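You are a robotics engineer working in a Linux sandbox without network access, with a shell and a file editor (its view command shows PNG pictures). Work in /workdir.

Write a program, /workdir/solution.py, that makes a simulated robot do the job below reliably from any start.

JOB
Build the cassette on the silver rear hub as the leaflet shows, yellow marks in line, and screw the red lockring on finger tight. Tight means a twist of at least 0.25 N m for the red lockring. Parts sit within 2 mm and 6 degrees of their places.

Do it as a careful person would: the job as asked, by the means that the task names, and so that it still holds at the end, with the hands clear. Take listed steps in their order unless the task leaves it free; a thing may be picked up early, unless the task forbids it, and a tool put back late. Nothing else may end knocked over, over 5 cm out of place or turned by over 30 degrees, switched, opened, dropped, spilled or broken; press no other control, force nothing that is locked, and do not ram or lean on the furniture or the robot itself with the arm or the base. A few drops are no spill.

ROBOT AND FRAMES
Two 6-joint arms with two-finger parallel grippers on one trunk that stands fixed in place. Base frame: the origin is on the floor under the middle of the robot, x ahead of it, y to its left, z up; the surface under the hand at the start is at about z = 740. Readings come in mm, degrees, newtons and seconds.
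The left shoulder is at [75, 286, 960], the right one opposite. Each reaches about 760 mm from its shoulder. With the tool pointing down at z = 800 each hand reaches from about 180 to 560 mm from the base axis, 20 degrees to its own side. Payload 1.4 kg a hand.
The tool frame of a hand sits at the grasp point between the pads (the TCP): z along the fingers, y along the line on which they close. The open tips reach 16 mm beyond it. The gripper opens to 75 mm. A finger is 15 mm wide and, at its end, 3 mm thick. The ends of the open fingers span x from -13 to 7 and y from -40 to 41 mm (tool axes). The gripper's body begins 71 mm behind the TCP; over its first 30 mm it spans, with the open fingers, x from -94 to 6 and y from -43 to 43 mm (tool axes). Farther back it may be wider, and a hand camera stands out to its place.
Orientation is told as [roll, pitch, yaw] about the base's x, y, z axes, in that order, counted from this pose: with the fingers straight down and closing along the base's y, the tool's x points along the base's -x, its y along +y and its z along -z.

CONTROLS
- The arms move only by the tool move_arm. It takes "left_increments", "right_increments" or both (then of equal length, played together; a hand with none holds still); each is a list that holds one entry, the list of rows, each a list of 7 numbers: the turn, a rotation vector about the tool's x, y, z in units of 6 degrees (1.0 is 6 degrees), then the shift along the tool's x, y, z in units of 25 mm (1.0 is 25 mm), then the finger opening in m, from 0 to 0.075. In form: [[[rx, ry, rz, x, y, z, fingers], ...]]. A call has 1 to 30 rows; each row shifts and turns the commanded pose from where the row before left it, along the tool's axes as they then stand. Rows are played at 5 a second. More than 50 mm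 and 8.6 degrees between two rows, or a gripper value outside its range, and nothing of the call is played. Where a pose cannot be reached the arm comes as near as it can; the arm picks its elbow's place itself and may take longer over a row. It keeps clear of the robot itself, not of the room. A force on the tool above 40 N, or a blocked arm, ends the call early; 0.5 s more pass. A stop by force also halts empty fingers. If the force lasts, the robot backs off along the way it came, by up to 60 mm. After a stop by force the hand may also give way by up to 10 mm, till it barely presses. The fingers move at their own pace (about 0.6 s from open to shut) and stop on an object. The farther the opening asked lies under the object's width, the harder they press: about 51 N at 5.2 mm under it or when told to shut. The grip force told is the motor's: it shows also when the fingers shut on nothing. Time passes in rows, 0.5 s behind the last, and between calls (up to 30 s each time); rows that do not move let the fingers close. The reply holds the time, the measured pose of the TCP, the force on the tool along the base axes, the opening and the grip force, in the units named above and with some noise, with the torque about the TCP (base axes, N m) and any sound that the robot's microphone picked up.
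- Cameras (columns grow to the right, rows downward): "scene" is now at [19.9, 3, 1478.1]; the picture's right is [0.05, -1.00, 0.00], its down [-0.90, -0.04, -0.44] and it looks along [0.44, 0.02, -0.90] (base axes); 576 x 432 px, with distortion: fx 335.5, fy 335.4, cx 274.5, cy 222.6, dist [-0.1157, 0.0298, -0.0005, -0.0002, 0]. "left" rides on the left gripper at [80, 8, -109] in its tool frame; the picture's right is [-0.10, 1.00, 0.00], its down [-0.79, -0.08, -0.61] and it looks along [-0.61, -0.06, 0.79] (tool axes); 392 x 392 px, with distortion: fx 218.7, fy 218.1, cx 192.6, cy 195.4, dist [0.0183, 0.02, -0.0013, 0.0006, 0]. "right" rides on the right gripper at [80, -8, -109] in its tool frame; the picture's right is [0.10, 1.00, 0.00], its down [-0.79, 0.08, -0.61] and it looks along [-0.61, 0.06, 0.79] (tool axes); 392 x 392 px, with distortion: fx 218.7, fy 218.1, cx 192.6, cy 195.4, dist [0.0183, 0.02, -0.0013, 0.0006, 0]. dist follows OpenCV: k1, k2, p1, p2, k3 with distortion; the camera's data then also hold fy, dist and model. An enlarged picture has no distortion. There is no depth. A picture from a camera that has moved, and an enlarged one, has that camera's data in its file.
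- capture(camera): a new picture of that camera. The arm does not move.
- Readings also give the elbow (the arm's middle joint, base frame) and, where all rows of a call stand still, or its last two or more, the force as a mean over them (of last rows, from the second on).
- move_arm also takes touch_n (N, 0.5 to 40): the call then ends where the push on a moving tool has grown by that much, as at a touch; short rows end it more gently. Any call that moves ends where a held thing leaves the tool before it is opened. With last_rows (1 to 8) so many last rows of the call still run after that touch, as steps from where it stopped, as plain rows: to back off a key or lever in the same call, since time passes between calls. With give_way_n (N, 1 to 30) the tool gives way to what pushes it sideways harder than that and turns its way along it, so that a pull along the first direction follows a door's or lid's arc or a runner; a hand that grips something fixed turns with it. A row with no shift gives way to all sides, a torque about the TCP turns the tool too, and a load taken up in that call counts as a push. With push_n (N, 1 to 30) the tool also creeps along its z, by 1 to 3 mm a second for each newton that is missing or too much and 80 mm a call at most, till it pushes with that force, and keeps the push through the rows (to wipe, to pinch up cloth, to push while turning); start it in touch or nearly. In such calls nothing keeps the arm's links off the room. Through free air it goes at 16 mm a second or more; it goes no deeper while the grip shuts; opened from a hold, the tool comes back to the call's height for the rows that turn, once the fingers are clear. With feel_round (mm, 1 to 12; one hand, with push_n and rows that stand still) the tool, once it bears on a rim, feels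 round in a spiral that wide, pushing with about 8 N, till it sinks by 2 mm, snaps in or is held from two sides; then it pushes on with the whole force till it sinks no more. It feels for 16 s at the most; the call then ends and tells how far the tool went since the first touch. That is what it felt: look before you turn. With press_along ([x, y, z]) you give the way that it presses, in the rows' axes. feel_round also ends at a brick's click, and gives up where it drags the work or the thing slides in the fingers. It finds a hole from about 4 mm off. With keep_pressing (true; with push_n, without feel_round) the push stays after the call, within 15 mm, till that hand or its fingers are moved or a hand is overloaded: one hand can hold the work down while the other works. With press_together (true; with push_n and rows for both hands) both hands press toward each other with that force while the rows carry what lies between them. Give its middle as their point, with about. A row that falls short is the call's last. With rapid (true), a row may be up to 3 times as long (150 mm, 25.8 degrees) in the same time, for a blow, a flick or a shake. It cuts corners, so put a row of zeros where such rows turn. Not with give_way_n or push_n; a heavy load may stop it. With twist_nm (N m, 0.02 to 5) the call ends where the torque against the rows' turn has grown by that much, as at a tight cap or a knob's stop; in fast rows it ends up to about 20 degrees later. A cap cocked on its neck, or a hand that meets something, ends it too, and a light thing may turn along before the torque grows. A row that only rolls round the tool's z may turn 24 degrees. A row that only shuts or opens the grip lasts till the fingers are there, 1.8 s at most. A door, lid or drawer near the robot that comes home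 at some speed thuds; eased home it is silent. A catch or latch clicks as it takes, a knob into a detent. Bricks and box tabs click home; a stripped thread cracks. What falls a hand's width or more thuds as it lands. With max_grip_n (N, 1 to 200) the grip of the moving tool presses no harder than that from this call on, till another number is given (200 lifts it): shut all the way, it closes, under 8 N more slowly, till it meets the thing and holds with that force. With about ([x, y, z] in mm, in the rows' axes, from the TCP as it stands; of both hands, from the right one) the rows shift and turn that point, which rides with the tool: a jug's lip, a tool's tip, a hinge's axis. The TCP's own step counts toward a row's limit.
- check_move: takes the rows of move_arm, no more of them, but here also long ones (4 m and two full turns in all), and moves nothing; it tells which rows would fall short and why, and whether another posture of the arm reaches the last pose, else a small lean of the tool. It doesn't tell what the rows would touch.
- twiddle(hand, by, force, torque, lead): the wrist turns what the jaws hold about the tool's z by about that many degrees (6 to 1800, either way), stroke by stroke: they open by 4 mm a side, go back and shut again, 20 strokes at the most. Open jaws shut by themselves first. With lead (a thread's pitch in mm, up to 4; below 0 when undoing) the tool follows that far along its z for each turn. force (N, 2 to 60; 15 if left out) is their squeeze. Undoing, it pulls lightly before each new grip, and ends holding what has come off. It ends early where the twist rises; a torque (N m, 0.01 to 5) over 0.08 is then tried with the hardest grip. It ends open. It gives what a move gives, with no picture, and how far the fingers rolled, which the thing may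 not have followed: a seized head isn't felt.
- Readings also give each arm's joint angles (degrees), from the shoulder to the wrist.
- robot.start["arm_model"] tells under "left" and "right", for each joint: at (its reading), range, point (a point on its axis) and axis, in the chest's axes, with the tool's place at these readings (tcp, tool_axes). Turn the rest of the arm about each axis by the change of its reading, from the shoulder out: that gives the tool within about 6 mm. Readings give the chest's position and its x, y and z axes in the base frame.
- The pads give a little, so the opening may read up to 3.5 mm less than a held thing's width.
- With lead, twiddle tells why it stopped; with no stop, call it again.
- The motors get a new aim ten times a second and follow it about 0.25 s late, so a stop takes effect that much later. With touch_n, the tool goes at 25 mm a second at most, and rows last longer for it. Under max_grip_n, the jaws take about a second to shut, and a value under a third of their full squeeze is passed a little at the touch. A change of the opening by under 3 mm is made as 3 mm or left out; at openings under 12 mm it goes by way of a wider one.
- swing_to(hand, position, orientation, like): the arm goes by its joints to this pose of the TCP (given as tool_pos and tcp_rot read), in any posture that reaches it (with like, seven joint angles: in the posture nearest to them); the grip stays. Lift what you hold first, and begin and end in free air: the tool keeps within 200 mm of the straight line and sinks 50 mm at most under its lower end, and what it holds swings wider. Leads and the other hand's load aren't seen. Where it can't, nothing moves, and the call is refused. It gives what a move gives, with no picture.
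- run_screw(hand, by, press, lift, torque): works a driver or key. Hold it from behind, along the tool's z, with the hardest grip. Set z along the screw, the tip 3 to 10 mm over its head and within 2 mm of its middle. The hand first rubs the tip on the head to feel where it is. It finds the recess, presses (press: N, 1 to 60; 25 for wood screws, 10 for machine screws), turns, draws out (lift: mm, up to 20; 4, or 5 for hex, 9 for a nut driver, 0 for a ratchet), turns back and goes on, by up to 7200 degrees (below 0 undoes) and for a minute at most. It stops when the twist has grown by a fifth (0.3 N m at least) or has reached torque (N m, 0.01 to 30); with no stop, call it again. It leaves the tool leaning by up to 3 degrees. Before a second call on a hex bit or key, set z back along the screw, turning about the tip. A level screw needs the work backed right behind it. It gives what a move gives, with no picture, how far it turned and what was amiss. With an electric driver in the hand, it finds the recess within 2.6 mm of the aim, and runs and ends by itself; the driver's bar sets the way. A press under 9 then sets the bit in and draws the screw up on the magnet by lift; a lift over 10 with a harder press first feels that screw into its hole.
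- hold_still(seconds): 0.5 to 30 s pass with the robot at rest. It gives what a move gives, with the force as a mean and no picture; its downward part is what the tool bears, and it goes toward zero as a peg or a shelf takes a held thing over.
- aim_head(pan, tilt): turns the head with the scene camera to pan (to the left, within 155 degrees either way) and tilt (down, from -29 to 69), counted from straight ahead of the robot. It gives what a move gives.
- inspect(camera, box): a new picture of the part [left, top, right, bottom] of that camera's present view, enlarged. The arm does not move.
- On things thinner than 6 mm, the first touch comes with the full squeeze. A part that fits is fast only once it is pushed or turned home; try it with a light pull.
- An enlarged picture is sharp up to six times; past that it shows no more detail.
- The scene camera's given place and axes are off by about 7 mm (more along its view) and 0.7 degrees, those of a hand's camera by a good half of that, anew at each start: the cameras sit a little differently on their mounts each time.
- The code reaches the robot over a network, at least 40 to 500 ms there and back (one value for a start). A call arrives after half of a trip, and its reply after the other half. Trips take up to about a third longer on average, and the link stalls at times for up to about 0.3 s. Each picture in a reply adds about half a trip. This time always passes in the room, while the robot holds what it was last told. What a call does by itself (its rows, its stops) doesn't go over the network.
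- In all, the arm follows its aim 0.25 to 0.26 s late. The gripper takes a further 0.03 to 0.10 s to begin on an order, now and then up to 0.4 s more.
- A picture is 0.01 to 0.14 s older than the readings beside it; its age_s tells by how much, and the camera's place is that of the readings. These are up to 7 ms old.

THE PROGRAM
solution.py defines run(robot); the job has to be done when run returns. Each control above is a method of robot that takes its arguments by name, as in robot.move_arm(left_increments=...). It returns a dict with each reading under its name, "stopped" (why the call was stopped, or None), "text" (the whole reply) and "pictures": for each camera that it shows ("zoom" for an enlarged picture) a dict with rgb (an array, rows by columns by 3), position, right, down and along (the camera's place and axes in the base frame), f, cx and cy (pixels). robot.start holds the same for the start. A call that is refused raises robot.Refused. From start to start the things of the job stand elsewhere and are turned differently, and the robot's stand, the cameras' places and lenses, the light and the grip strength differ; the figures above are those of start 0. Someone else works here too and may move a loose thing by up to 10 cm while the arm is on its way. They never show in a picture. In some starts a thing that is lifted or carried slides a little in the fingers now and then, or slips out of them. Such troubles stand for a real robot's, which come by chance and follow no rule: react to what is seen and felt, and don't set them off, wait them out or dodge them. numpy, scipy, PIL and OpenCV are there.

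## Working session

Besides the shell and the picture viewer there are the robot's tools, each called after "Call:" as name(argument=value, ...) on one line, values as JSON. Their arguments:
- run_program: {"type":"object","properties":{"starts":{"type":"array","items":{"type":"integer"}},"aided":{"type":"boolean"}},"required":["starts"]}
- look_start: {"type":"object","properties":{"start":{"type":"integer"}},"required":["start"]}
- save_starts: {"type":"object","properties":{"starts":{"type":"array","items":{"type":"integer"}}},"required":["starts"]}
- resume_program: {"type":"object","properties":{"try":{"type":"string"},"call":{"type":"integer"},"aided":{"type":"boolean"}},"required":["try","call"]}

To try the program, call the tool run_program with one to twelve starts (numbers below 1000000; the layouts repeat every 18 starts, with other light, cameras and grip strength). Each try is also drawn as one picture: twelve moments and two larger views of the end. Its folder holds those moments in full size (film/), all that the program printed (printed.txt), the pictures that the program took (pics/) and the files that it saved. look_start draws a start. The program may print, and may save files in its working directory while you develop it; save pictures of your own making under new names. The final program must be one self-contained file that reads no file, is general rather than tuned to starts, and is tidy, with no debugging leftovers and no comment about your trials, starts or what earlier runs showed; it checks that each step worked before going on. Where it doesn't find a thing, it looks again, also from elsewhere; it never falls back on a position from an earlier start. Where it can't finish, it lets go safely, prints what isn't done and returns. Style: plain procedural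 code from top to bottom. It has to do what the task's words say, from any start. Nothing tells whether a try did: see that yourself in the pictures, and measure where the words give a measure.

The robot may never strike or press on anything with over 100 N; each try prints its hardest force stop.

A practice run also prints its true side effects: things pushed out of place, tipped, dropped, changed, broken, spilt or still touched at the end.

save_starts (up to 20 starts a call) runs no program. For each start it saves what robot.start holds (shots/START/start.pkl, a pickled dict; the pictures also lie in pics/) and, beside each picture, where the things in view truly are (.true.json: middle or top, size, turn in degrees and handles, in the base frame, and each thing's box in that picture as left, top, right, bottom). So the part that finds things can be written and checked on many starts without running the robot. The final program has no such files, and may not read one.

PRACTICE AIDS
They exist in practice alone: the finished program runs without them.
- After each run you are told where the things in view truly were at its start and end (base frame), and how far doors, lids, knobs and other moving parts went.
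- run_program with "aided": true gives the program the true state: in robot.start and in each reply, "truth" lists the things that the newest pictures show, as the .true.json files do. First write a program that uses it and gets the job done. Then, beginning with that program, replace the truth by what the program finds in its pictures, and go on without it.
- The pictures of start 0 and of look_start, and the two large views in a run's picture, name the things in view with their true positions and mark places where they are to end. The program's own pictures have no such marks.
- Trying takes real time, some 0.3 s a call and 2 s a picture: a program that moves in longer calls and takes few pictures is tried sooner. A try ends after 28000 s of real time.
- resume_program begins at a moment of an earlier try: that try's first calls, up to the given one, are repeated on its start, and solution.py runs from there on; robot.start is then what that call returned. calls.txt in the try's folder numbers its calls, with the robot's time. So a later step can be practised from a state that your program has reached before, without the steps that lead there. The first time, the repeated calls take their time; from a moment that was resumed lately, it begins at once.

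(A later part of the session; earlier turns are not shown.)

```bash
cd /workdir && cat dev/src/70_grasps.py dev/src/80_picking.py
```

```text
# ---------------------------------------------------------------- choosing a grasp
# Parts that fit between the fingers are taken by the rim. The wider sprockets are pinched by
# their faces where they overhang the pedestal: the hand comes in pitched, to clear the board.

TIP_DEPTH = {"spacer": 2.5, "lockring": -1.0, 11: 2.5, 13: 3.3, 15: 4.5, 17: 5.0}
FINGER_CORNER = np.array([7.0, 0.0, 16.0])
FINGER_FACE = np.array([(x, 0, z) for z in np.arange(16.0, -31, -1) for x in (7, 0.93 * z - 20)])
PINCH_OPENING = 22.0


def is_pinched(kind):
    return 2 * radius_of(kind) > FULL_OPENING


def rim_grasp(kind, azimuth, lean, depth):
    """The tool's pose in the part's frame. The low corner of the leaning fingers reaches past the rim's
    lower edge by depth, and the rim meets them in the middle of their breadth."""
    height, slope = max(depth + rim_height_of(kind) / 2, 3.0), np.tan(np.radians(max(lean, 1)))
    corner = polar(height * slope - min(height * (slope + 1 / slope) / 2, 5.5), azimuth, -rim_height_of(kind) - depth)
    axes = leaning(azimuth, lean)
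    return corner - axes @ FINGER_CORNER, axes


def pinch_depth(kind):
    return min(18.0, radius_of(kind) - 26)


def pinch_grasp(kind, azimuth, roll, skew, pitch):
    """The tool's pose in the part's frame, pitched about the middle of the pinch."""
    axes = leaning(azimuth, 90 - pitch) @ about("z", roll)
    middle = polar(pinch_depth(kind) / 2 - radius_of(kind), azimuth + skew, -0.9)
    return middle - axes @ [0, 0, 16 - pinch_depth(kind) / 2], axes


def askew_grip(grasp, askew):
    """A part's pose in the hand when it is turned this far against the grasp's hold."""
    return relative(grasp.hold, (np.zeros(3), about("z", askew)))


def opening_for(kind, take):
    """How wide the fingers come to the part: those of a pitched hand have to pass over and under its rim."""
    if not is_pinched(kind):
        return min(FULL_OPENING, 2 * radius_of(kind) + 16)
    upward = take[1][:, 1] * np.sign(take[1][2, 1])
    for opening in np.arange(PINCH_OPENING, 50):
        upper, lower = (FINGER_FACE @ take[1].T + take[0] + side * opening / 2 * upward for side in (1, -1))
        upper, lower = (face[np.hypot(*face[:, :2].T) < radius_of(kind) + 1, 2] for face in (upper, lower))
        if (upper > 2.8).all() and (lower < -7.3).all():
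            break
    return opening


def grasps_of(kind):
    """Ways to take and to hold the part: the tool's poses in its frame, how it is tipped on the hub
    to give the wrist room, and the way out in the hub's frame once it is let go. A sprocket that can
    only be taken askew of that hold is pinched anew on the hub."""
    if not is_pinched(kind):
        for azimuth, lean in product(range(0, 360, 10), range(0, 46, 5)):
            hold = rim_grasp(kind, azimuth, lean, TIP_DEPTH[kind])
            yield SimpleNamespace(hold=hold, takes=[(hold, 0, 0.3 * lean)], tip=np.eye(3), way_out=45 * UP)
        return
    for azimuth, roll, skew, tip in product(range(0, 360, 5), (90, -90), (0, -25, 25, -45, 45), (0, 2, 4)):
        steepness_cost = 0.4 + 0.025 * max(skew * np.sign(roll), 0)
        takes = ((pinch_grasp(kind, azimuth - askew, roll, skew, pitch), askew,
                  steepness_cost * (pitch - 22) + 0.1 * abs(skew) + tip + 1.2 * abs(askew))
                 for askew, pitch in product((0, -18, 18), range(22, 53, 6)))
        yield SimpleNamespace(hold=pinch_grasp(kind, azimuth, roll, skew, 0), takes=takes,
                              tip=turn(polar(tip, azimuth + 90)), way_out=polar(-34, azimuth + skew / 2))


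def backward_of(pose):
    """The level direction in which a leaning or pitched hand draws back."""
    along = pose[1][:, 2] - (pose[1][:, 0] if abs(pose[1][2, 1]) < 0.3 else 0)
    return -unit(along * [1, 1, 0])


def way_in(kind, pose):
    """Where the hand waits to look at the part, and its last stop before the pose for taking it."""
    back = backward_of(pose)
    if is_pinched(kind):
        return shifted(pose, 22 * UP + 32 * back), shifted(pose, 3 * UP + (pinch_depth(kind) + 6) * back)
    return shifted(pose, 35 * UP), shifted(pose, 12 * UP)


def release_height(bench, kind):
    """How low the part's underside is brought on the hub: the fingers have to stay clear of the stack."""
    if is_pinched(kind):
        return stack_top(bench.stack) + 7
    return stack_top(bench.stack) + (3.5 if kind == "spacer" else max(1.0, TIP_DEPTH[kind] - 2.5))


def postures_for(hand, poses):
    """The joint angles for all these poses and the least room that they leave, or None."""
    postures, least = [], np.inf
    for pose in poses:
        postures.append(posture_for(hand, pose))
        least = min(least, room_of(postures[-1]))
        if least < 3:
            return None
    return postures, least


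def share_in_sight(hand, kind, joints, place, eye):
    """How much of a part that is held at place is not hidden from the eye by the arm that holds it."""
    width = 2.0 if is_pinched(kind) else 2 * radius_of(kind)
    rim = place + polar(radius_of(kind) - 2, np.arange(0, 360, 20))
    by_arm = gap_to_sight(arm_balls(hand, joints, FULL_OPENING)[ARM], eye, place)
    return (1 - hidden_by_hand(pose_of(hand, joints), width, eye)(rim).mean()) * np.clip(0.5 + by_arm / 30, 0, 1)


def merit(room, gap, sight):
    return 14 * np.log(min(room, 16)) + 2 * min(gap, 6) + 10 * sight


def best_grasp(bench, hand, part, failed):
    """This hand's grasp that leaves the most room at the part and at the hub and is unlike a failed one, or None."""
    posts, eye = obstacles(bench, part), eye_of(bench, "scene")[0]
    best = None
    for grasp in grasps_of(part.kind):
        at_hub = compose((bench.hub[0], bench.hub[1] @ grasp.tip), grasp.hold)
        lowest = shifted(at_hub, release_height(bench, part.kind) * UP)
        placing = postures_for(hand, [at_hub, shifted(at_hub, 35 * UP), lowest, shifted(lowest, bench.hub[1] @ grasp.way_out)])
        for take, askew, cost in grasp.takes if placing else []:
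            at_part = compose(part.pose, take)
            promising = best is None or merit(placing[1], np.inf, 1) - cost > best.score
            taking = promising and postures_for(hand, [at_part, *way_in(part.kind, at_part), shifted(at_part, 60 * UP)])
            if not taking:
                continue
            postures, opening = placing[0] + taking[0], opening_for(part.kind, take)
            gap = min(gap_to_posts(arm_balls(hand, joints, opening)[BODY], posts) for joints in postures[2:7])
            depth = opening / 2 * abs(take[1][2, 1]) - (take[0] + take[1] @ FINGER_CORNER)[2]
            sight = share_in_sight(hand, part.kind, postures[0], bench.hub[0], eye)
            room = min(placing[1], taking[1])
            again = failed is not None and norm(difference(take, failed.take)[3:]) < 9
            score = merit(room, gap, sight) - cost - 2 * max(depth - 18, 0) - 10 * again
            if gap > 1 and (best is None or score > best.score):
                best = SimpleNamespace(hand=hand, take=take, askew=askew, hold=grasp.hold, tip=grasp.tip,
                                       way_out=grasp.way_out, postures=postures, score=score)
                best.info = np.array([room, gap, sight])  # note
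    return best


def plan_grasp(bench, part, failed=None):
    """A grasp for the hand on the part's side of the hub, or else for the other one."""
    for hand in sorted(bench.hands.values(), key=lambda hand: hand.side * (bench.hub[0][1] - part.pose[0][1])):
        grasp = best_grasp(bench, hand, part, failed)
        if grasp:
            return grasp
    raise Trouble(f"neither hand can bring the {name_of(part.kind)} to the hub")


def watch_poses(hand, target):
    """Poses from which the hand's camera sees the target from the side, clear of its own fingers."""
    for azimuth, elevation, distance, roll in product(range(50, 131, 20), (30, 42, 54), (230, 290, 360), range(0, 360, 30)):
        back = polar(np.cos(np.radians(elevation)), azimuth * hand.side, np.sin(np.radians(elevation)))
        right = unit(np.cross(UP, back))
        axes = np.column_stack([right, np.cross(-back, right), -back]) @ about("z", roll) @ about("x", -18)
        yield compose((target + distance * back, axes), inverse(hand.mount)), 0.12 * abs(azimuth - 85) + 0.03 * distance


def go_and_watch(bench, hand, postures):
    """Take this hand to where it sees the hub while the other one goes through these postures."""
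    posts, eye, hub = obstacles(bench), eye_of(bench, "scene")[0], bench.hub[0]
    workers = [arm_balls(bench.hands[OTHER[hand.name]], joints, FULL_OPENING) for joints in postures]
    choices = []
    for pose, cost in watch_poses(hand, hub):
        joints = posture_for(hand, pose)
        room = room_of(joints)
        if room > 8:
            balls = arm_balls(hand, joints, FULL_OPENING)
            gap = min(gap_to_posts(balls, posts), gap_between(balls, np.vstack(workers)) - ARMS_APART + 25)
            sight = min(gap_to_sight(workers[0][BODY], compose(pose, hand.mount)[0], hub),
                        gap_to_sight(balls, eye, hub) - 30)
            there = norm(difference(pose, true_pose(hand))) < 30
            score = 0.5 * min(room, 16) + 0.3 * min(gap, 50) + 0.4 * min(sight, 40) - cost + 3 * there
            if gap > 25:
                choices.append((score, pose, there))
    if not choices:
        raise Trouble(f"the {hand.name} hand finds no place to watch the hub from")
    _, pose, there = max(choices, key=lambda choice: choice[0])
    if not there:
        travel(bench, hand, pose, FULL_OPENING)
# ---------------------------------------------------------------- picking a part up

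EMPTY_WIDTH = 0.25
STUB_HEIGHT = 2.0


def sight_part(bench, hand, part, span):
    """Look at a lying part with the hand's camera and correct the hand's true pose by it.
    A turn that is too large to be the hand's error is the part's own."""
    view = look(bench, hand.name, part.pose[0], radius_of(part.kind) + span + 4)
    seen, share = fit_part([view], part.kind, part.pose, *leeway(span))
    if span > 10 or share < GOOD_SHARE:
        seen, share = fit_part([view], part.kind, part.pose, *leeway(span), CLEAR_MARK)
    note("sight", view, [(part_outline(part.kind), seen)], share, difference(seen, part.pose))
    if share < SURE_SHARE:
        raise Trouble(f"the {name_of(part.kind)} is not where it was")
    spin = heading(relative(part.pose, seen)[1])
    if abs(spin) > 1 + span / 4:
        part.pose = part.pose[0], part.pose[1] @ about("z", spin)
    take_bearings(hand, seen, part.pose, span)


def close_in(bench, hand, part, target, tolerance):
    """Settle at a pose beside the part, and correct it till the hand's camera agrees."""
    for attempt in range(14):
        settle(bench, hand, target)
        sight_part(bench, hand, part, 4)
        note("close_in", difference(target, true_pose(hand)))
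        if (np.abs(target[0] - true_pose(hand)[0]) < np.multiply(tolerance, 1 + attempt / 20)).all():
            return
    raise Trouble(f"the {hand.name} hand doesn't come to rest at the {name_of(part.kind)}")


def take_by_rim(bench, hand, part, target):
    """Shut the fingers on the part's rim, coming in level if it barely fits between them. Gives its pose in the hand."""
    if hand.opening - 2 * radius_of(part.kind) < 8:
        beside = shifted(target, 18 * backward_of(target))
        close_in(bench, hand, part, shifted(beside, 12 * UP), 3.0)
        close_in(bench, hand, part, beside, 1.2)
    else:
        close_in(bench, hand, part, way_in(part.kind, target)[1], 3.0)
    close_in(bench, hand, part, target, [1.5, 1.5, 0.7])
    place, axes = relative(true_pose(hand), part.pose)
    play(bench, hand, [], 0.0, rest=5, max_grip_n=200)
    return place * [1, 0, 1], axes


def pinching(part, target, opening):
    """The hand's poses and openings that tip a sprocket up to the fingers' pitch and shut on it before it slides."""
    back, pitch = backward_of(target), np.degrees(np.arcsin(-target[1][:, 2] @ part.pose[1][:, 2]))
    lever = target[0] + target[1][:, 2] * (16 - pinch_depth(part.kind) / 2) - (part.pose[0] - 20 * back - 2 * UP)
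    angles = np.linspace(0, pitch, int(pitch / 4) + 1)
    poses = [shifted(target, turn(np.cross(back, UP) * angle) @ lever - lever + 2 * UP) for angle in angles]
    return poses, np.interp(angles, [0, 15, 19], [opening, 10, 0])


def take_by_faces(bench, hand, part, target):
    close_in(bench, hand, part, way_in(part.kind, target)[1], 2.0)
    close_in(bench, hand, part, shifted(target, 2 * UP), 1.5)
    poses, openings = pinching(part, target, hand.opening)
    play(bench, hand, [reading_for(hand, pose) for pose in poses], openings, rest=4, max_grip_n=200)


def is_gripping(hand, kind):
    """Whether the shut fingers stand as far apart as this part holds them."""
    return EMPTY_WIDTH < hand.width < 3 if is_pinched(kind) else abs(hand.width + 2.3 - 2 * radius_of(kind)) < 3


def back_off(bench, hand, part, target):
    """Open the fingers and draw them away from a part on its pedestal, by the way they came."""
    opening = opening_for(part.kind, relative(part.pose, target))
    if is_pinched(part.kind) and hand.opening == 0:
        poses, openings = pinching(part, target, opening)
        play(bench, hand, [reading_for(hand, pose) for pose in poses[::-1]], openings[::-1])
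    play(bench, hand, [], opening, rest=3)
    for pose in way_in(part.kind, target)[::-1]:
        if norm(pose[0] - target[0]) > norm(true_pose(hand)[0] - target[0]):
            glide(bench, hand, pose)


def pick(bench, part, grasp):
    """Take the part off its pedestal and lift it."""
    hand, target, grip = grasp.hand, compose(part.pose, grasp.take), askew_grip(grasp, grasp.askew)
    try:
        settle(bench, hand, way_in(part.kind, target)[0], trust=0.8)
        sight_part(bench, hand, part, 6)
        if is_pinched(part.kind):
            take_by_faces(bench, hand, part, target)
        else:
            grip = take_by_rim(bench, hand, part, target)
        note("gripped", hand.width)
        if not is_gripping(hand, part.kind):
            raise Trouble(f"the fingers missed the {name_of(part.kind)}")
    except Trouble:
        back_off(bench, hand, part, target)
        raise
    hand.held = SimpleNamespace(kind=part.kind, grip=grip, grasp=grasp, yaw=0.0, home=part.pose, bearings=(hand.shift, hand.twist))
    bench.parts = [other for other in bench.parts if other is not part]
    x, y, level = min(bench.homes, key=lambda home: norm(home.pose[0] - part.pose[0])).pose[0]
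    bench.posts += [(x, y, level + STUB_HEIGHT, 14.5), (x, y, level - rim_height_of(part.kind), 20.0)]
    play(bench, hand, [shifted(hand.aim, lift * UP) for lift in (3, 7, 12, 20, 30, 40)], rest=1)
    note("picked", hand.width, hand.force)
    if not is_gripping(hand, part.kind):
        raise Trouble(f"the {name_of(part.kind)} slipped out of the fingers")


def askew_of(held):
    """How far the part is turned in the fingers, against the grasp that was planned."""
    return heading(held.grasp.hold[1] @ held.grip[1])


def put_back(bench, hand):
    """Set the held part down on its pedestal."""
    held = hand.held
    part = SimpleNamespace(kind=held.kind, pose=(held.home[0], held.home[1] @ about("z", askew_of(held) - held.grasp.askew)))
    if is_pinched(held.kind):
        target = compose(held.home, held.grasp.take)
        lifted = pinching(part, target, 0)[0][-1]
    else:
        lifted = target = compose(part.pose, inverse(held.grip))
    travel(bench, hand, shifted(lifted, 40 * UP))
    hand.shift, hand.twist = held.bearings
    for _ in range(6):
        settle(bench, hand, shifted(lifted, 7 * UP))
        if norm((true_pose(hand)[0] - lifted[0])[:2]) < 0.8:
            break
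    settle(bench, hand, lifted)
    hand.held = None
    bench.parts.append(part)
    back_off(bench, hand, part, target)
```

```bash
cd /workdir && cat dev/src/82_fallen.py dev/src/85_placing.py
```

```text
# ---------------------------------------------------------------- getting a fallen part back
# Nothing gets under a part that lies on the board. It is taken from above, across its rim or by
# its wall with one finger in the bore, and set on its pedestal again.


def lies_on(part, home):
    near = norm((part.pose[0] - home.pose[0])[:2]) < 12
    return near and part.kind == home.kind and tilt_of(part.pose[1]) < (14 if is_pinched(part.kind) else 10)


def empty_homes(bench, parts, kind):
    return [home for home in bench.homes if home.kind == kind and not any(lies_on(part, home) for part in parts)]


def fallen_grasps(kind):
    """Ways to take a fallen part: the tool's pose in its frame, the width gripped, and whether a finger is in the bore."""
    bore, rim = 16.5 if kind == "spacer" else 15.5, radius_of(kind)
    spans = [] if kind == "lockring" else [(bore, rim), (-rim, -bore)]
    spans += [(-rim, rim)] if 2 * rim + 8 < FULL_OPENING else []
    for azimuth, lean, (near, far) in product(range(0, 360, 10), range(0, 43, 6), spans):
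        take = shifted(rim_grasp(kind, azimuth, lean, 2.5), polar((near + far) / 2, azimuth + 90))
        yield SimpleNamespace(take=take, width=far - near, opening=min(far - near + 11, FULL_OPENING),
                              in_bore=near * far > 0, score=-0.3 * lean)


def plan_retrieval(bench, part, home):
    """The grasp that leaves the most room where the part lies and over its pedestal, and is unlike those that missed."""
    posts, eye, grasps = obstacles(bench, part), eye_of(bench, "scene")[0], []
    lowest = part.pose[0][2] - radius_of(part.kind) * norm(part.pose[1][2, :2]) - height_of(part.kind)
    posts[0, 2] = min(lowest, bench.floor + 3)
    for hand in bench.hands.values():
        for grasp in fallen_grasps(part.kind):
            poses = [shifted(compose(pose, grasp.take), lift * UP) for pose in (part.pose, home.pose) for lift in (0, 60)]
            found = postures_for(hand, poses)
            if not found:
                continue
            here, there = (arm_balls(hand, joints, grasp.opening) for joints in found[0][::2])
            gap = min(gap_to_posts(here[BODY], posts), gap_to_posts(there[BODY], posts))
            fingers = gap_to_posts(np.vstack([here, arm_balls(hand, found[0][0], grasp.width)[:BODY.start]]), posts)
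            again = sum(norm(difference(poses[0], missed)) < 25 for missed in bench.missed)
            grasp.score += (0.5 * min(found[1], 14) + min(gap, 8) + 2.5 * np.clip(fingers, -12, 2) - 4 * grasp.in_bore
                            + 4 * share_in_sight(hand, part.kind, found[0][2], home.pose[0], eye) - 10 * again)
            grasp.hand = hand
            grasp.info = np.array([found[1], gap, fingers])  # note
            if gap > 1:
                grasps.append(grasp)
    if not grasps:
        raise Trouble(f"neither hand can get at the fallen {name_of(part.kind)}")
    return max(grasps, key=lambda grasp: grasp.score)


def come_to_fallen(bench, part, home):
    """Bring a hand over a fallen part and let its camera tell how the part lies. Gives the grasp."""
    for span in (16, 8, 8):
        grasp = plan_retrieval(bench, part, home)
        hand, waiting = grasp.hand, shifted(compose(part.pose, grasp.take), 40 * UP)
        if norm(difference(waiting, true_pose(hand))) < 15 and hand.opening == grasp.opening:
            break
        note("RETRIEVE", part.kind, hand.name, grasp.in_bore, grasp.info, tilt_of(-grasp.take[1]))
        park(bench, bench.hands[OTHER[hand.name]])
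        travel(bench, hand, waiting, grasp.opening)
        view = look(bench, hand.name, part.pose[0], radius_of(part.kind) + span + 4)
        seen, share = fit_part([view], part.kind, part.pose, [span] * 3 + [8] * 3, span, span / 2, 8, CLEAR_MARK)
        note("fallen", view, [(part_outline(part.kind), seen)], share, difference(seen, part.pose))
        if share < SURE_SHARE:
            raise Trouble(f"the fallen {name_of(part.kind)} can't be made out")
        part.pose = seen
    return grasp


def take_fallen(bench, part, grasp):
    """Sink the fingers past the part's edges, as far as what lies under it allows, and shut them."""
    hand, target, normal = grasp.hand, compose(part.pose, grasp.take), part.pose[1][:, 2]
    try:
        close_in(bench, hand, part, shifted(target, 9 * normal), 2.0)
        for sinking in (0, 2, 4):
            settle(bench, hand, shifted(target, -sinking * normal))
            sight_part(bench, hand, part, 4)
            note("sunk", difference(target, true_pose(hand)))
            if (true_pose(hand)[0] - target[0]) @ normal < 1.5:
                break
        place, axes = relative(true_pose(hand), part.pose)
        play(bench, hand, [], 0.0, rest=5, max_grip_n=200)
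        note("fallen grip", hand.width, grasp.width)
        if abs(hand.width + 1.5 - grasp.width) > 3 or hand.width < EMPTY_WIDTH:
            raise Trouble(f"the fingers missed the fallen {name_of(part.kind)}")
    except Trouble:
        bench.missed.append(target)
        play(bench, hand, [], grasp.opening, rest=3)
        glide(bench, hand, shifted(target, 40 * UP))
        raise
    hand.held = SimpleNamespace(kind=part.kind, grip=(np.array([place[0], inverse(grasp.take)[0][1], place[2]]), axes))
    bench.parts = [other for other in bench.parts if other is not part]


def way_from_under(part, others):
    """The shift in its own plane that draws a fallen part out from under the others."""
    shift = np.zeros(3)
    for other in others:
        away = part.pose[1] @ ((part.pose[0] - other.pose[0]) @ part.pose[1] * [1, 1, 0])
        overlap = radius_of(part.kind) + radius_of(other.kind) + 5 - norm(away)
        if overlap > 0 and part.pose[0][2] - radius_of(part.kind) * unit(away)[2] < other.pose[0][2] - 4:
            shift += overlap * unit(away)
    return shift


def retrieve(bench, part):
    """Set a fallen part on its pedestal. A finger in its bore comes to rest on the pedestal's stub."""
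    home = min(empty_homes(bench, bench.parts, part.kind), key=lambda home: norm(home.pose[0] - part.pose[0]))
    grasp = come_to_fallen(bench, part, home)
    hand = grasp.hand
    take_fallen(bench, part, grasp)

    def over_home(lift):
        place, axes = compose(home.pose, inverse(hand.held.grip))
        on_stub = home.pose[0][2] + STUB_HEIGHT - (place + axes @ FINGER_CORNER)[2]
        return place + (lift + on_stub * grasp.in_bore) * UP, axes

    try:
        drawn = shifted(hand.aim, way_from_under(part, bench.parts) + 2 * UP)
        play(bench, hand, line(hand.aim, drawn, 3) + line(drawn, shifted(drawn, 55 * UP), 6), rest=1)
        travel(bench, hand, over_home(30))
        for lift in (12, 7, 7, 7, -1, -1, -1):
            settle(bench, hand, over_home(lift))
            guess = compose(true_pose(hand), hand.held.grip)
            view = look(bench, "scene", guess[0], radius_of(part.kind) + 16)
            seen, share = fit_part([view], part.kind, guess, [8, 8, 1, 2, 2, 3], 8)
            note("over home", view, [(part_outline(part.kind), seen)], share, difference(seen, guess), difference(seen, home.pose))
            hand.held.grip = relative(true_pose(hand), seen if share > SURE_SHARE else guess)
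            if lift < 0 and norm((over_home(0)[0] - true_pose(hand)[0])[:2]) < 1.2:
                break
    except Trouble:
        glide(bench, hand, shifted(true_pose(hand), min(over_home(0)[0][2] - true_pose(hand)[0][2], 0) * UP))
        raise
    finally:
        hand.held = None
        play(bench, hand, [], grasp.opening, rest=3)
        glide(bench, hand, shifted(true_pose(hand), 40 * UP))
# ---------------------------------------------------------------- putting a part on the hub

HELD_SHARE = 0.33
ON_HUB_SHARE = 0.5
STRADDLE = 39.0


def look_at_hub(bench, camera, span):
    """A view of the hub, in which the part that is being put on hides what lies behind it."""
    view = look(bench, camera, bench.hub[0] - 14 * UP, (62 if bench.stack else 45) + span)
    parts = [(hand.held.kind, compose(true_pose(hand), hand.held.grip)) for hand in bench.hands.values() if hand.held]
    parts += [(bench.loose.kind, bench.loose.pose)] if bench.loose else []
    tests = [view["hidden"]] + [hidden_by_part(kind, pose, view["pose"][0]) for kind, pose in parts]
    return {**view, "hidden": lambda points: np.any([test(points) for test in tests], axis=0)}


def sight_hub(bench):
    """Fit the hub anew in the scene camera."""
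    outline = hub_outline(bench.stack)
    view = look_at_hub(bench, "scene", 0)
    pose, share = locate([view], outline, bench.hub, [3, 3, 3, 0.3, 0.3, 3], 6)
    note("hub scene", view, [(outline, pose)], share, difference(pose, bench.hub))
    if share < SURE_SHARE:
        raise Trouble("the hub is not where it was")
    bench.hub = pose


def bearings_from_hub(bench, hand, span):
    """Look at the hub with the hand's camera and correct the hand's true pose by it. Gives the view."""
    outline = hub_outline(bench.stack)
    view = look_at_hub(bench, hand.name, span)
    seen, share = locate([view], outline, bench.hub, *leeway(span), spin=min(span / 4, 5))
    note("hub hand", view, [(outline, seen)], share, difference(seen, bench.hub))
    if share < HELD_SHARE:
        raise Trouble(f"the {hand.name} hand's camera can't make out the hub")
    take_bearings(hand, seen, bench.hub, span)
    eye = eye_of(bench, hand.name)
    return {**view, "pose": eye, "hidden": hidden_by_hands(bench, eye[0])}


def watch_hub(bench, hand, postures):
    """Bring this hand's camera to bear on the hub, out of the way of the other arm's postures."""
    go_and_watch(bench, hand, postures)
    sight_hub(bench)
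    bearings_from_hub(bench, hand, 20 if hand.sightings else 50)
    bearings_from_hub(bench, hand, 4)


def settle_by_hub(bench, hand, target, tolerance):
    """Settle at a pose beside the hub, and correct it till the hand's camera agrees."""
    for _ in range(8):
        settle(bench, hand, target)
        bearings_from_hub(bench, hand, 4)
        if (np.abs(target[0] - true_pose(hand)[0]) < tolerance).all():
            return


def sight_held(bench, hand, span):
    """Find the held part near the hub, and so its place in the hand."""
    kind = hand.held.kind
    views = [] if is_pinched(kind) else [bearings_from_hub(bench, hand, span)]
    guess = compose(true_pose(hand), hand.held.grip)
    views += [look(bench, camera, guess[0], radius_of(kind) + span + 8) for camera in ("scene", OTHER[hand.name])]
    seen, share = fit_part(views, kind, guess, *leeway(span), CLEAR_MARK if span > 10 else None)
    note("held", views, [(part_outline(kind), seen)], share, difference(seen, guess))
    if share < HELD_SHARE or not is_gripping(hand, kind):
        raise Trouble(f"the {name_of(kind)} can't be made out in the hand")
    hand.held.grip = relative(true_pose(hand), seen)
    note("on hub", *held_on_hub(bench, hand))


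def over_hub(bench, hand, height, yaw=0.0):
    """The tool's pose that holds the part in line with the hub, its underside this high over the freehub."""
    part = (height + height_of(hand.held.kind)) * UP, hand.held.grasp.tip @ about("z", hand.held.yaw + yaw)
    return compose(compose(bench.hub, part), inverse(hand.held.grip))


def held_on_hub(bench, hand):
    """Where the held part's underside is in the hub's frame, and how far it is turned out of line."""
    place, axes = relative(bench.hub, compose(true_pose(hand), hand.held.grip))
    return place - height_of(hand.held.kind) * axes[:, 2], turn_vector(hand.held.grasp.tip.T @ axes @ about("z", -hand.held.yaw))


def line_up(bench, hand):
    """Bring the held part in line with the hub, just over the freehub."""
    for _ in range(6):
        settle(bench, hand, over_hub(bench, hand, 3))
        sight_held(bench, hand, 3)
        place, rotation = held_on_hub(bench, hand)
        if norm(place[:2]) < 0.9 and norm(rotation[:2]) < 1.5 and (abs(rotation[2]) < 0.7 or hand.held.kind not in SPROCKETS):
            return


def lower(bench, hand, start, end, step=0.6, circling=0.0, twisting=0.0, aside=(0, 0, 0)):
    """Lower the held part with a tremble, circling and twisting that much, with the aim that far aside.
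    Gives the place it has got to in the hub's frame."""
    def aim_at(height, yaw=0.0, shift=0.0):
        return reading_for(hand, shifted(over_hub(bench, hand, height, yaw), bench.hub[1] @ aside + shift))

    heights = np.linspace(start, end, max(int(abs(start - end) / step), 18 if circling else 6))
    aims = [aim_at(height, twisting * np.sin(0.7 * row), polar(circling, 47 * row)) for row, height in enumerate(heights)]
    play(bench, hand, trembling(hand, aims + [aim_at(end)] * 4, [1.4] * len(aims) + [1.2, 1.0, 0.8, 0]))
    note("lower", end, *held_on_hub(bench, hand), hand.force)
    return held_on_hub(bench, hand)[0]


def slide_on(bench, hand):
    """Work the held part onto the splines and down to where it can be let go. Tells whether it went on.
    A part that bears on the freehub's rim skates aside as the arm gives, so the aim is set against that."""
    goal = release_height(bench, hand.held.kind)
    entered = max(goal, -2.4)
    place, aside = lower(bench, hand, 3, -8), np.zeros(3)
    for circling, twisting in ((1.0, 1.0), (1.5, 1.5), (2.5, 2.5)):
        if place[2] > entered:
            aside -= place * [1, 1, 0]
            place = lower(bench, hand, -8, -8, circling=circling, twisting=twisting, aside=aside)
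    if place[2] < entered and goal < -6:
        lower(bench, hand, -8, min(goal - 0.5, -8), 1.2)
    elif aside.any():
        glide(bench, hand, over_hub(bench, hand, -8))
    sight_held(bench, hand, 3)
    place, _ = held_on_hub(bench, hand)
    return place[2] < -1.9 and norm(place[:2]) < 1.6


def let_go(bench, hand, way_out):
    """Open the fingers and draw them away from the part. Under a pinched one they have only the room that the stack leaves."""
    kind = hand.held.kind
    bench.loose, hand.held = SimpleNamespace(kind=kind, pose=compose(true_pose(hand), hand.held.grip)), None
    opening = min(FULL_OPENING, 2 * radius_of(kind) + 12)
    play(bench, hand, [], (8.0 if bench.stack else PINCH_OPENING) if is_pinched(kind) else opening, rest=3)
    aims = [shifted(hand.aim, share * way_out) for share in np.linspace(0.15, 1, 10) ** 1.5]
    play(bench, hand, trembling(hand, aims, np.linspace(1.3, 0, 10)), rest=1)


def sight_on_hub(bench, kind, cameras):
    """The pose of a part that has been let go on the freehub, or None if it isn't seen there."""
    level = stack_top(bench.stack) + height_of(kind)
    views = [look(bench, camera, bench.hub[0] + (level + 3) * UP, radius_of(kind) + 16) for camera in cameras]
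    fits = []
    for rise in np.arange(0, 3 - level, 3.0).tolist() or [0]:
        outline = on_hub_outline(kind, level + rise)
        for tip in [np.zeros(3), *polar(9, np.arange(0, 360, 45))]:
            guess = compose(bench.hub, ((level + rise) * UP, turn(tip)))
            fits.append(refine(views, outline, guess, [1, 1, 4, 4, 4, 3]))
        if max(share for _, share in fits) > 0.7:
            break
    seen, share = max(fits, key=lambda fit: fit[1])
    note("seated", views, [(outline, seen)], share, relative(bench.hub, seen)[0] - level * UP, turn_vector(relative(bench.hub, seen)[1]))
    return seen if share > ON_HUB_SHARE else None


def press_flat(bench, hand, part):
    """Press a part that has stuck on the splines down onto the stack, with a fingertip on each side of the freehub."""
    def straddling(axes, height):
        return bench.hub[0] + height * UP - axes @ FINGER_CORNER, axes

    posts, choices = obstacles(bench), []
    high, seat = relative(bench.hub, part.pose)[0][2] + 4, stack_top(bench.stack) + height_of(part.kind)
    for azimuth, lean in product(range(0, 360, 10), range(5, 46, 5)):
        axes = leaning(azimuth, lean)
        found = postures_for(hand, [straddling(axes, height) for height in (seat, seat - 20, 30)])
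        if found and gap_to_posts(arm_balls(hand, found[0][0], STRADDLE)[BODY], posts) > 8:
            choices.append((100 * abs(axes[:, 1] @ part.pose[1][:, 2]) + 0.5 * min(found[1], 12) - 0.1 * lean, axes, found[0]))
    if not choices:
        raise Trouble(f"the {hand.name} hand can't press the {name_of(part.kind)} down")
    _, axes, postures = max(choices, key=lambda choice: choice[0])
    watch_hub(bench, bench.hands[OTHER[hand.name]], postures)
    travel(bench, hand, straddling(axes, 30), STRADDLE)
    bearings_from_hub(bench, hand, 12)
    settle_by_hub(bench, hand, straddling(axes, max(high + 6, 4)), 1.5)
    heights = np.r_[np.arange(max(high + 6, 4), seat - 20, -2.0), np.full(6, seat - 20)]
    play(bench, hand, trembling(hand, [reading_for(hand, straddling(axes, height)) for height in heights], 1.2))
    glide(bench, hand, straddling(axes, 30))


def see_seated(bench, hand, kind):
    """See that the part lies flat on the stack, and press it down where it doesn't."""
    for presses_left in (3, 2, 1, 0):
        seen = sight_on_hub(bench, kind, ("scene", OTHER[hand.name]))
        if seen is None:
            raise Trouble(f"the {name_of(kind)} can't be made out on the hub")
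        bench.loose, (place, axes) = SimpleNamespace(kind=kind, pose=seen), relative(bench.hub, seen)
        if kind == "lockring" or abs(place[2] - stack_top(bench.stack + [kind])) < 1.8 and tilt_of(axes) < 3:
            return
        if presses_left:
            press_flat(bench, hand, bench.loose)
    raise Trouble(f"the {name_of(kind)} doesn't lie flat on the stack")


def room_on_hub(bench, hand, yaw):
    """The room that the arm has to lower the held part when that is turned this far out of line."""
    if abs(wrap(yaw - askew_of(hand.held))) > 30:
        return -np.inf
    heights = (19, release_height(bench, hand.held.kind))
    return min(room_of(posture_for(hand, over_hub(bench, hand, height, yaw - hand.held.yaw))) for height in heights)


def approach(bench, hand, yaw):
    """Come down to just over the axle, with the held part turned this far out of line."""
    hand.held.yaw = yaw
    settle(bench, hand, over_hub(bench, hand, 19), trust=0.8)
    sight_held(bench, hand, 5)


def rest_on_splines(bench, hand):
    """Set the held sprocket, which is turned out of line, on the ends of the splines and round the freehub's rim."""
    for _ in range(6):
        line_up(bench, hand)
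        aside = -lower(bench, hand, 3, -4) * [1, 1, 0]
        lower(bench, hand, -4, -4, circling=1.0, aside=aside)
        sight_held(bench, hand, 3)
        place, _ = held_on_hub(bench, hand)
        if norm(place[:2]) < 1.3 and place[2] < 0.8:
            return
    raise Trouble(f"the {name_of(hand.held.kind)} doesn't rest safely on the hub")


def pinch_anew(bench, hand):
    """Rest a sprocket that sits askew in the fingers on the hub, and pinch it further round."""
    held, askew = hand.held, askew_of(hand.held)
    yaws = [yaw for yaw in askew + np.arange(-28, 29, 2) if abs(yaw) > 6 and room_on_hub(bench, hand, yaw) > 2] or [askew]
    approach(bench, hand, min(yaws, key=abs))
    rest_on_splines(bench, hand)
    resting = compose(true_pose(hand), held.grip)
    play(bench, hand, [], 36.0, rest=3)
    for askew in np.linspace(0, held.yaw, 8):
        held.grip = askew_grip(held.grasp, askew)
        if room_on_hub(bench, hand, held.yaw) > 2:
            break
    play(bench, hand, trembling(hand, line(hand.aim, reading_for(hand, over_hub(bench, hand, 3)), 2, 2), 1.5))
    for height in (3, 1, 0):
        settle(bench, hand, over_hub(bench, hand, height), trust=0.7)
    held.grip = relative(true_pose(hand), resting)
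    play(bench, hand, [], 0.0, rest=5, max_grip_n=200)
    lower(bench, hand, 0, 19, 2.0)
    sight_held(bench, hand, 12)


def carry_to_hub(bench, hand):
    """Bring the held part over the hub with its mark to the stripe."""
    hand.held.yaw = askew_of(hand.held)
    travel(bench, hand, over_hub(bench, hand, 36))
    sight_held(bench, hand, 20)
    for _ in range(8):
        worth_a_new_grip = is_pinched(hand.held.kind) and abs(askew_of(hand.held)) > 8
        note("room", room_on_hub(bench, hand, 0), askew_of(hand.held))
        if room_on_hub(bench, hand, 0) > (3 if worth_a_new_grip else -1):
            return approach(bench, hand, 0.0)
        if is_pinched(hand.held.kind):
            pinch_anew(bench, hand)
    raise Trouble(f"the {name_of(hand.held.kind)} sits too far askew in the fingers")


def put_on_splines(bench, hand):
    """Slide the held sprocket or spacer onto the freehub and let it go."""
    for _ in range(3):
        line_up(bench, hand)
        if slide_on(bench, hand):
            return let_go(bench, hand, bench.hub[1] @ hand.held.grasp.way_out)
    raise Trouble(f"the {name_of(hand.held.kind)} doesn't go onto the splines")
```

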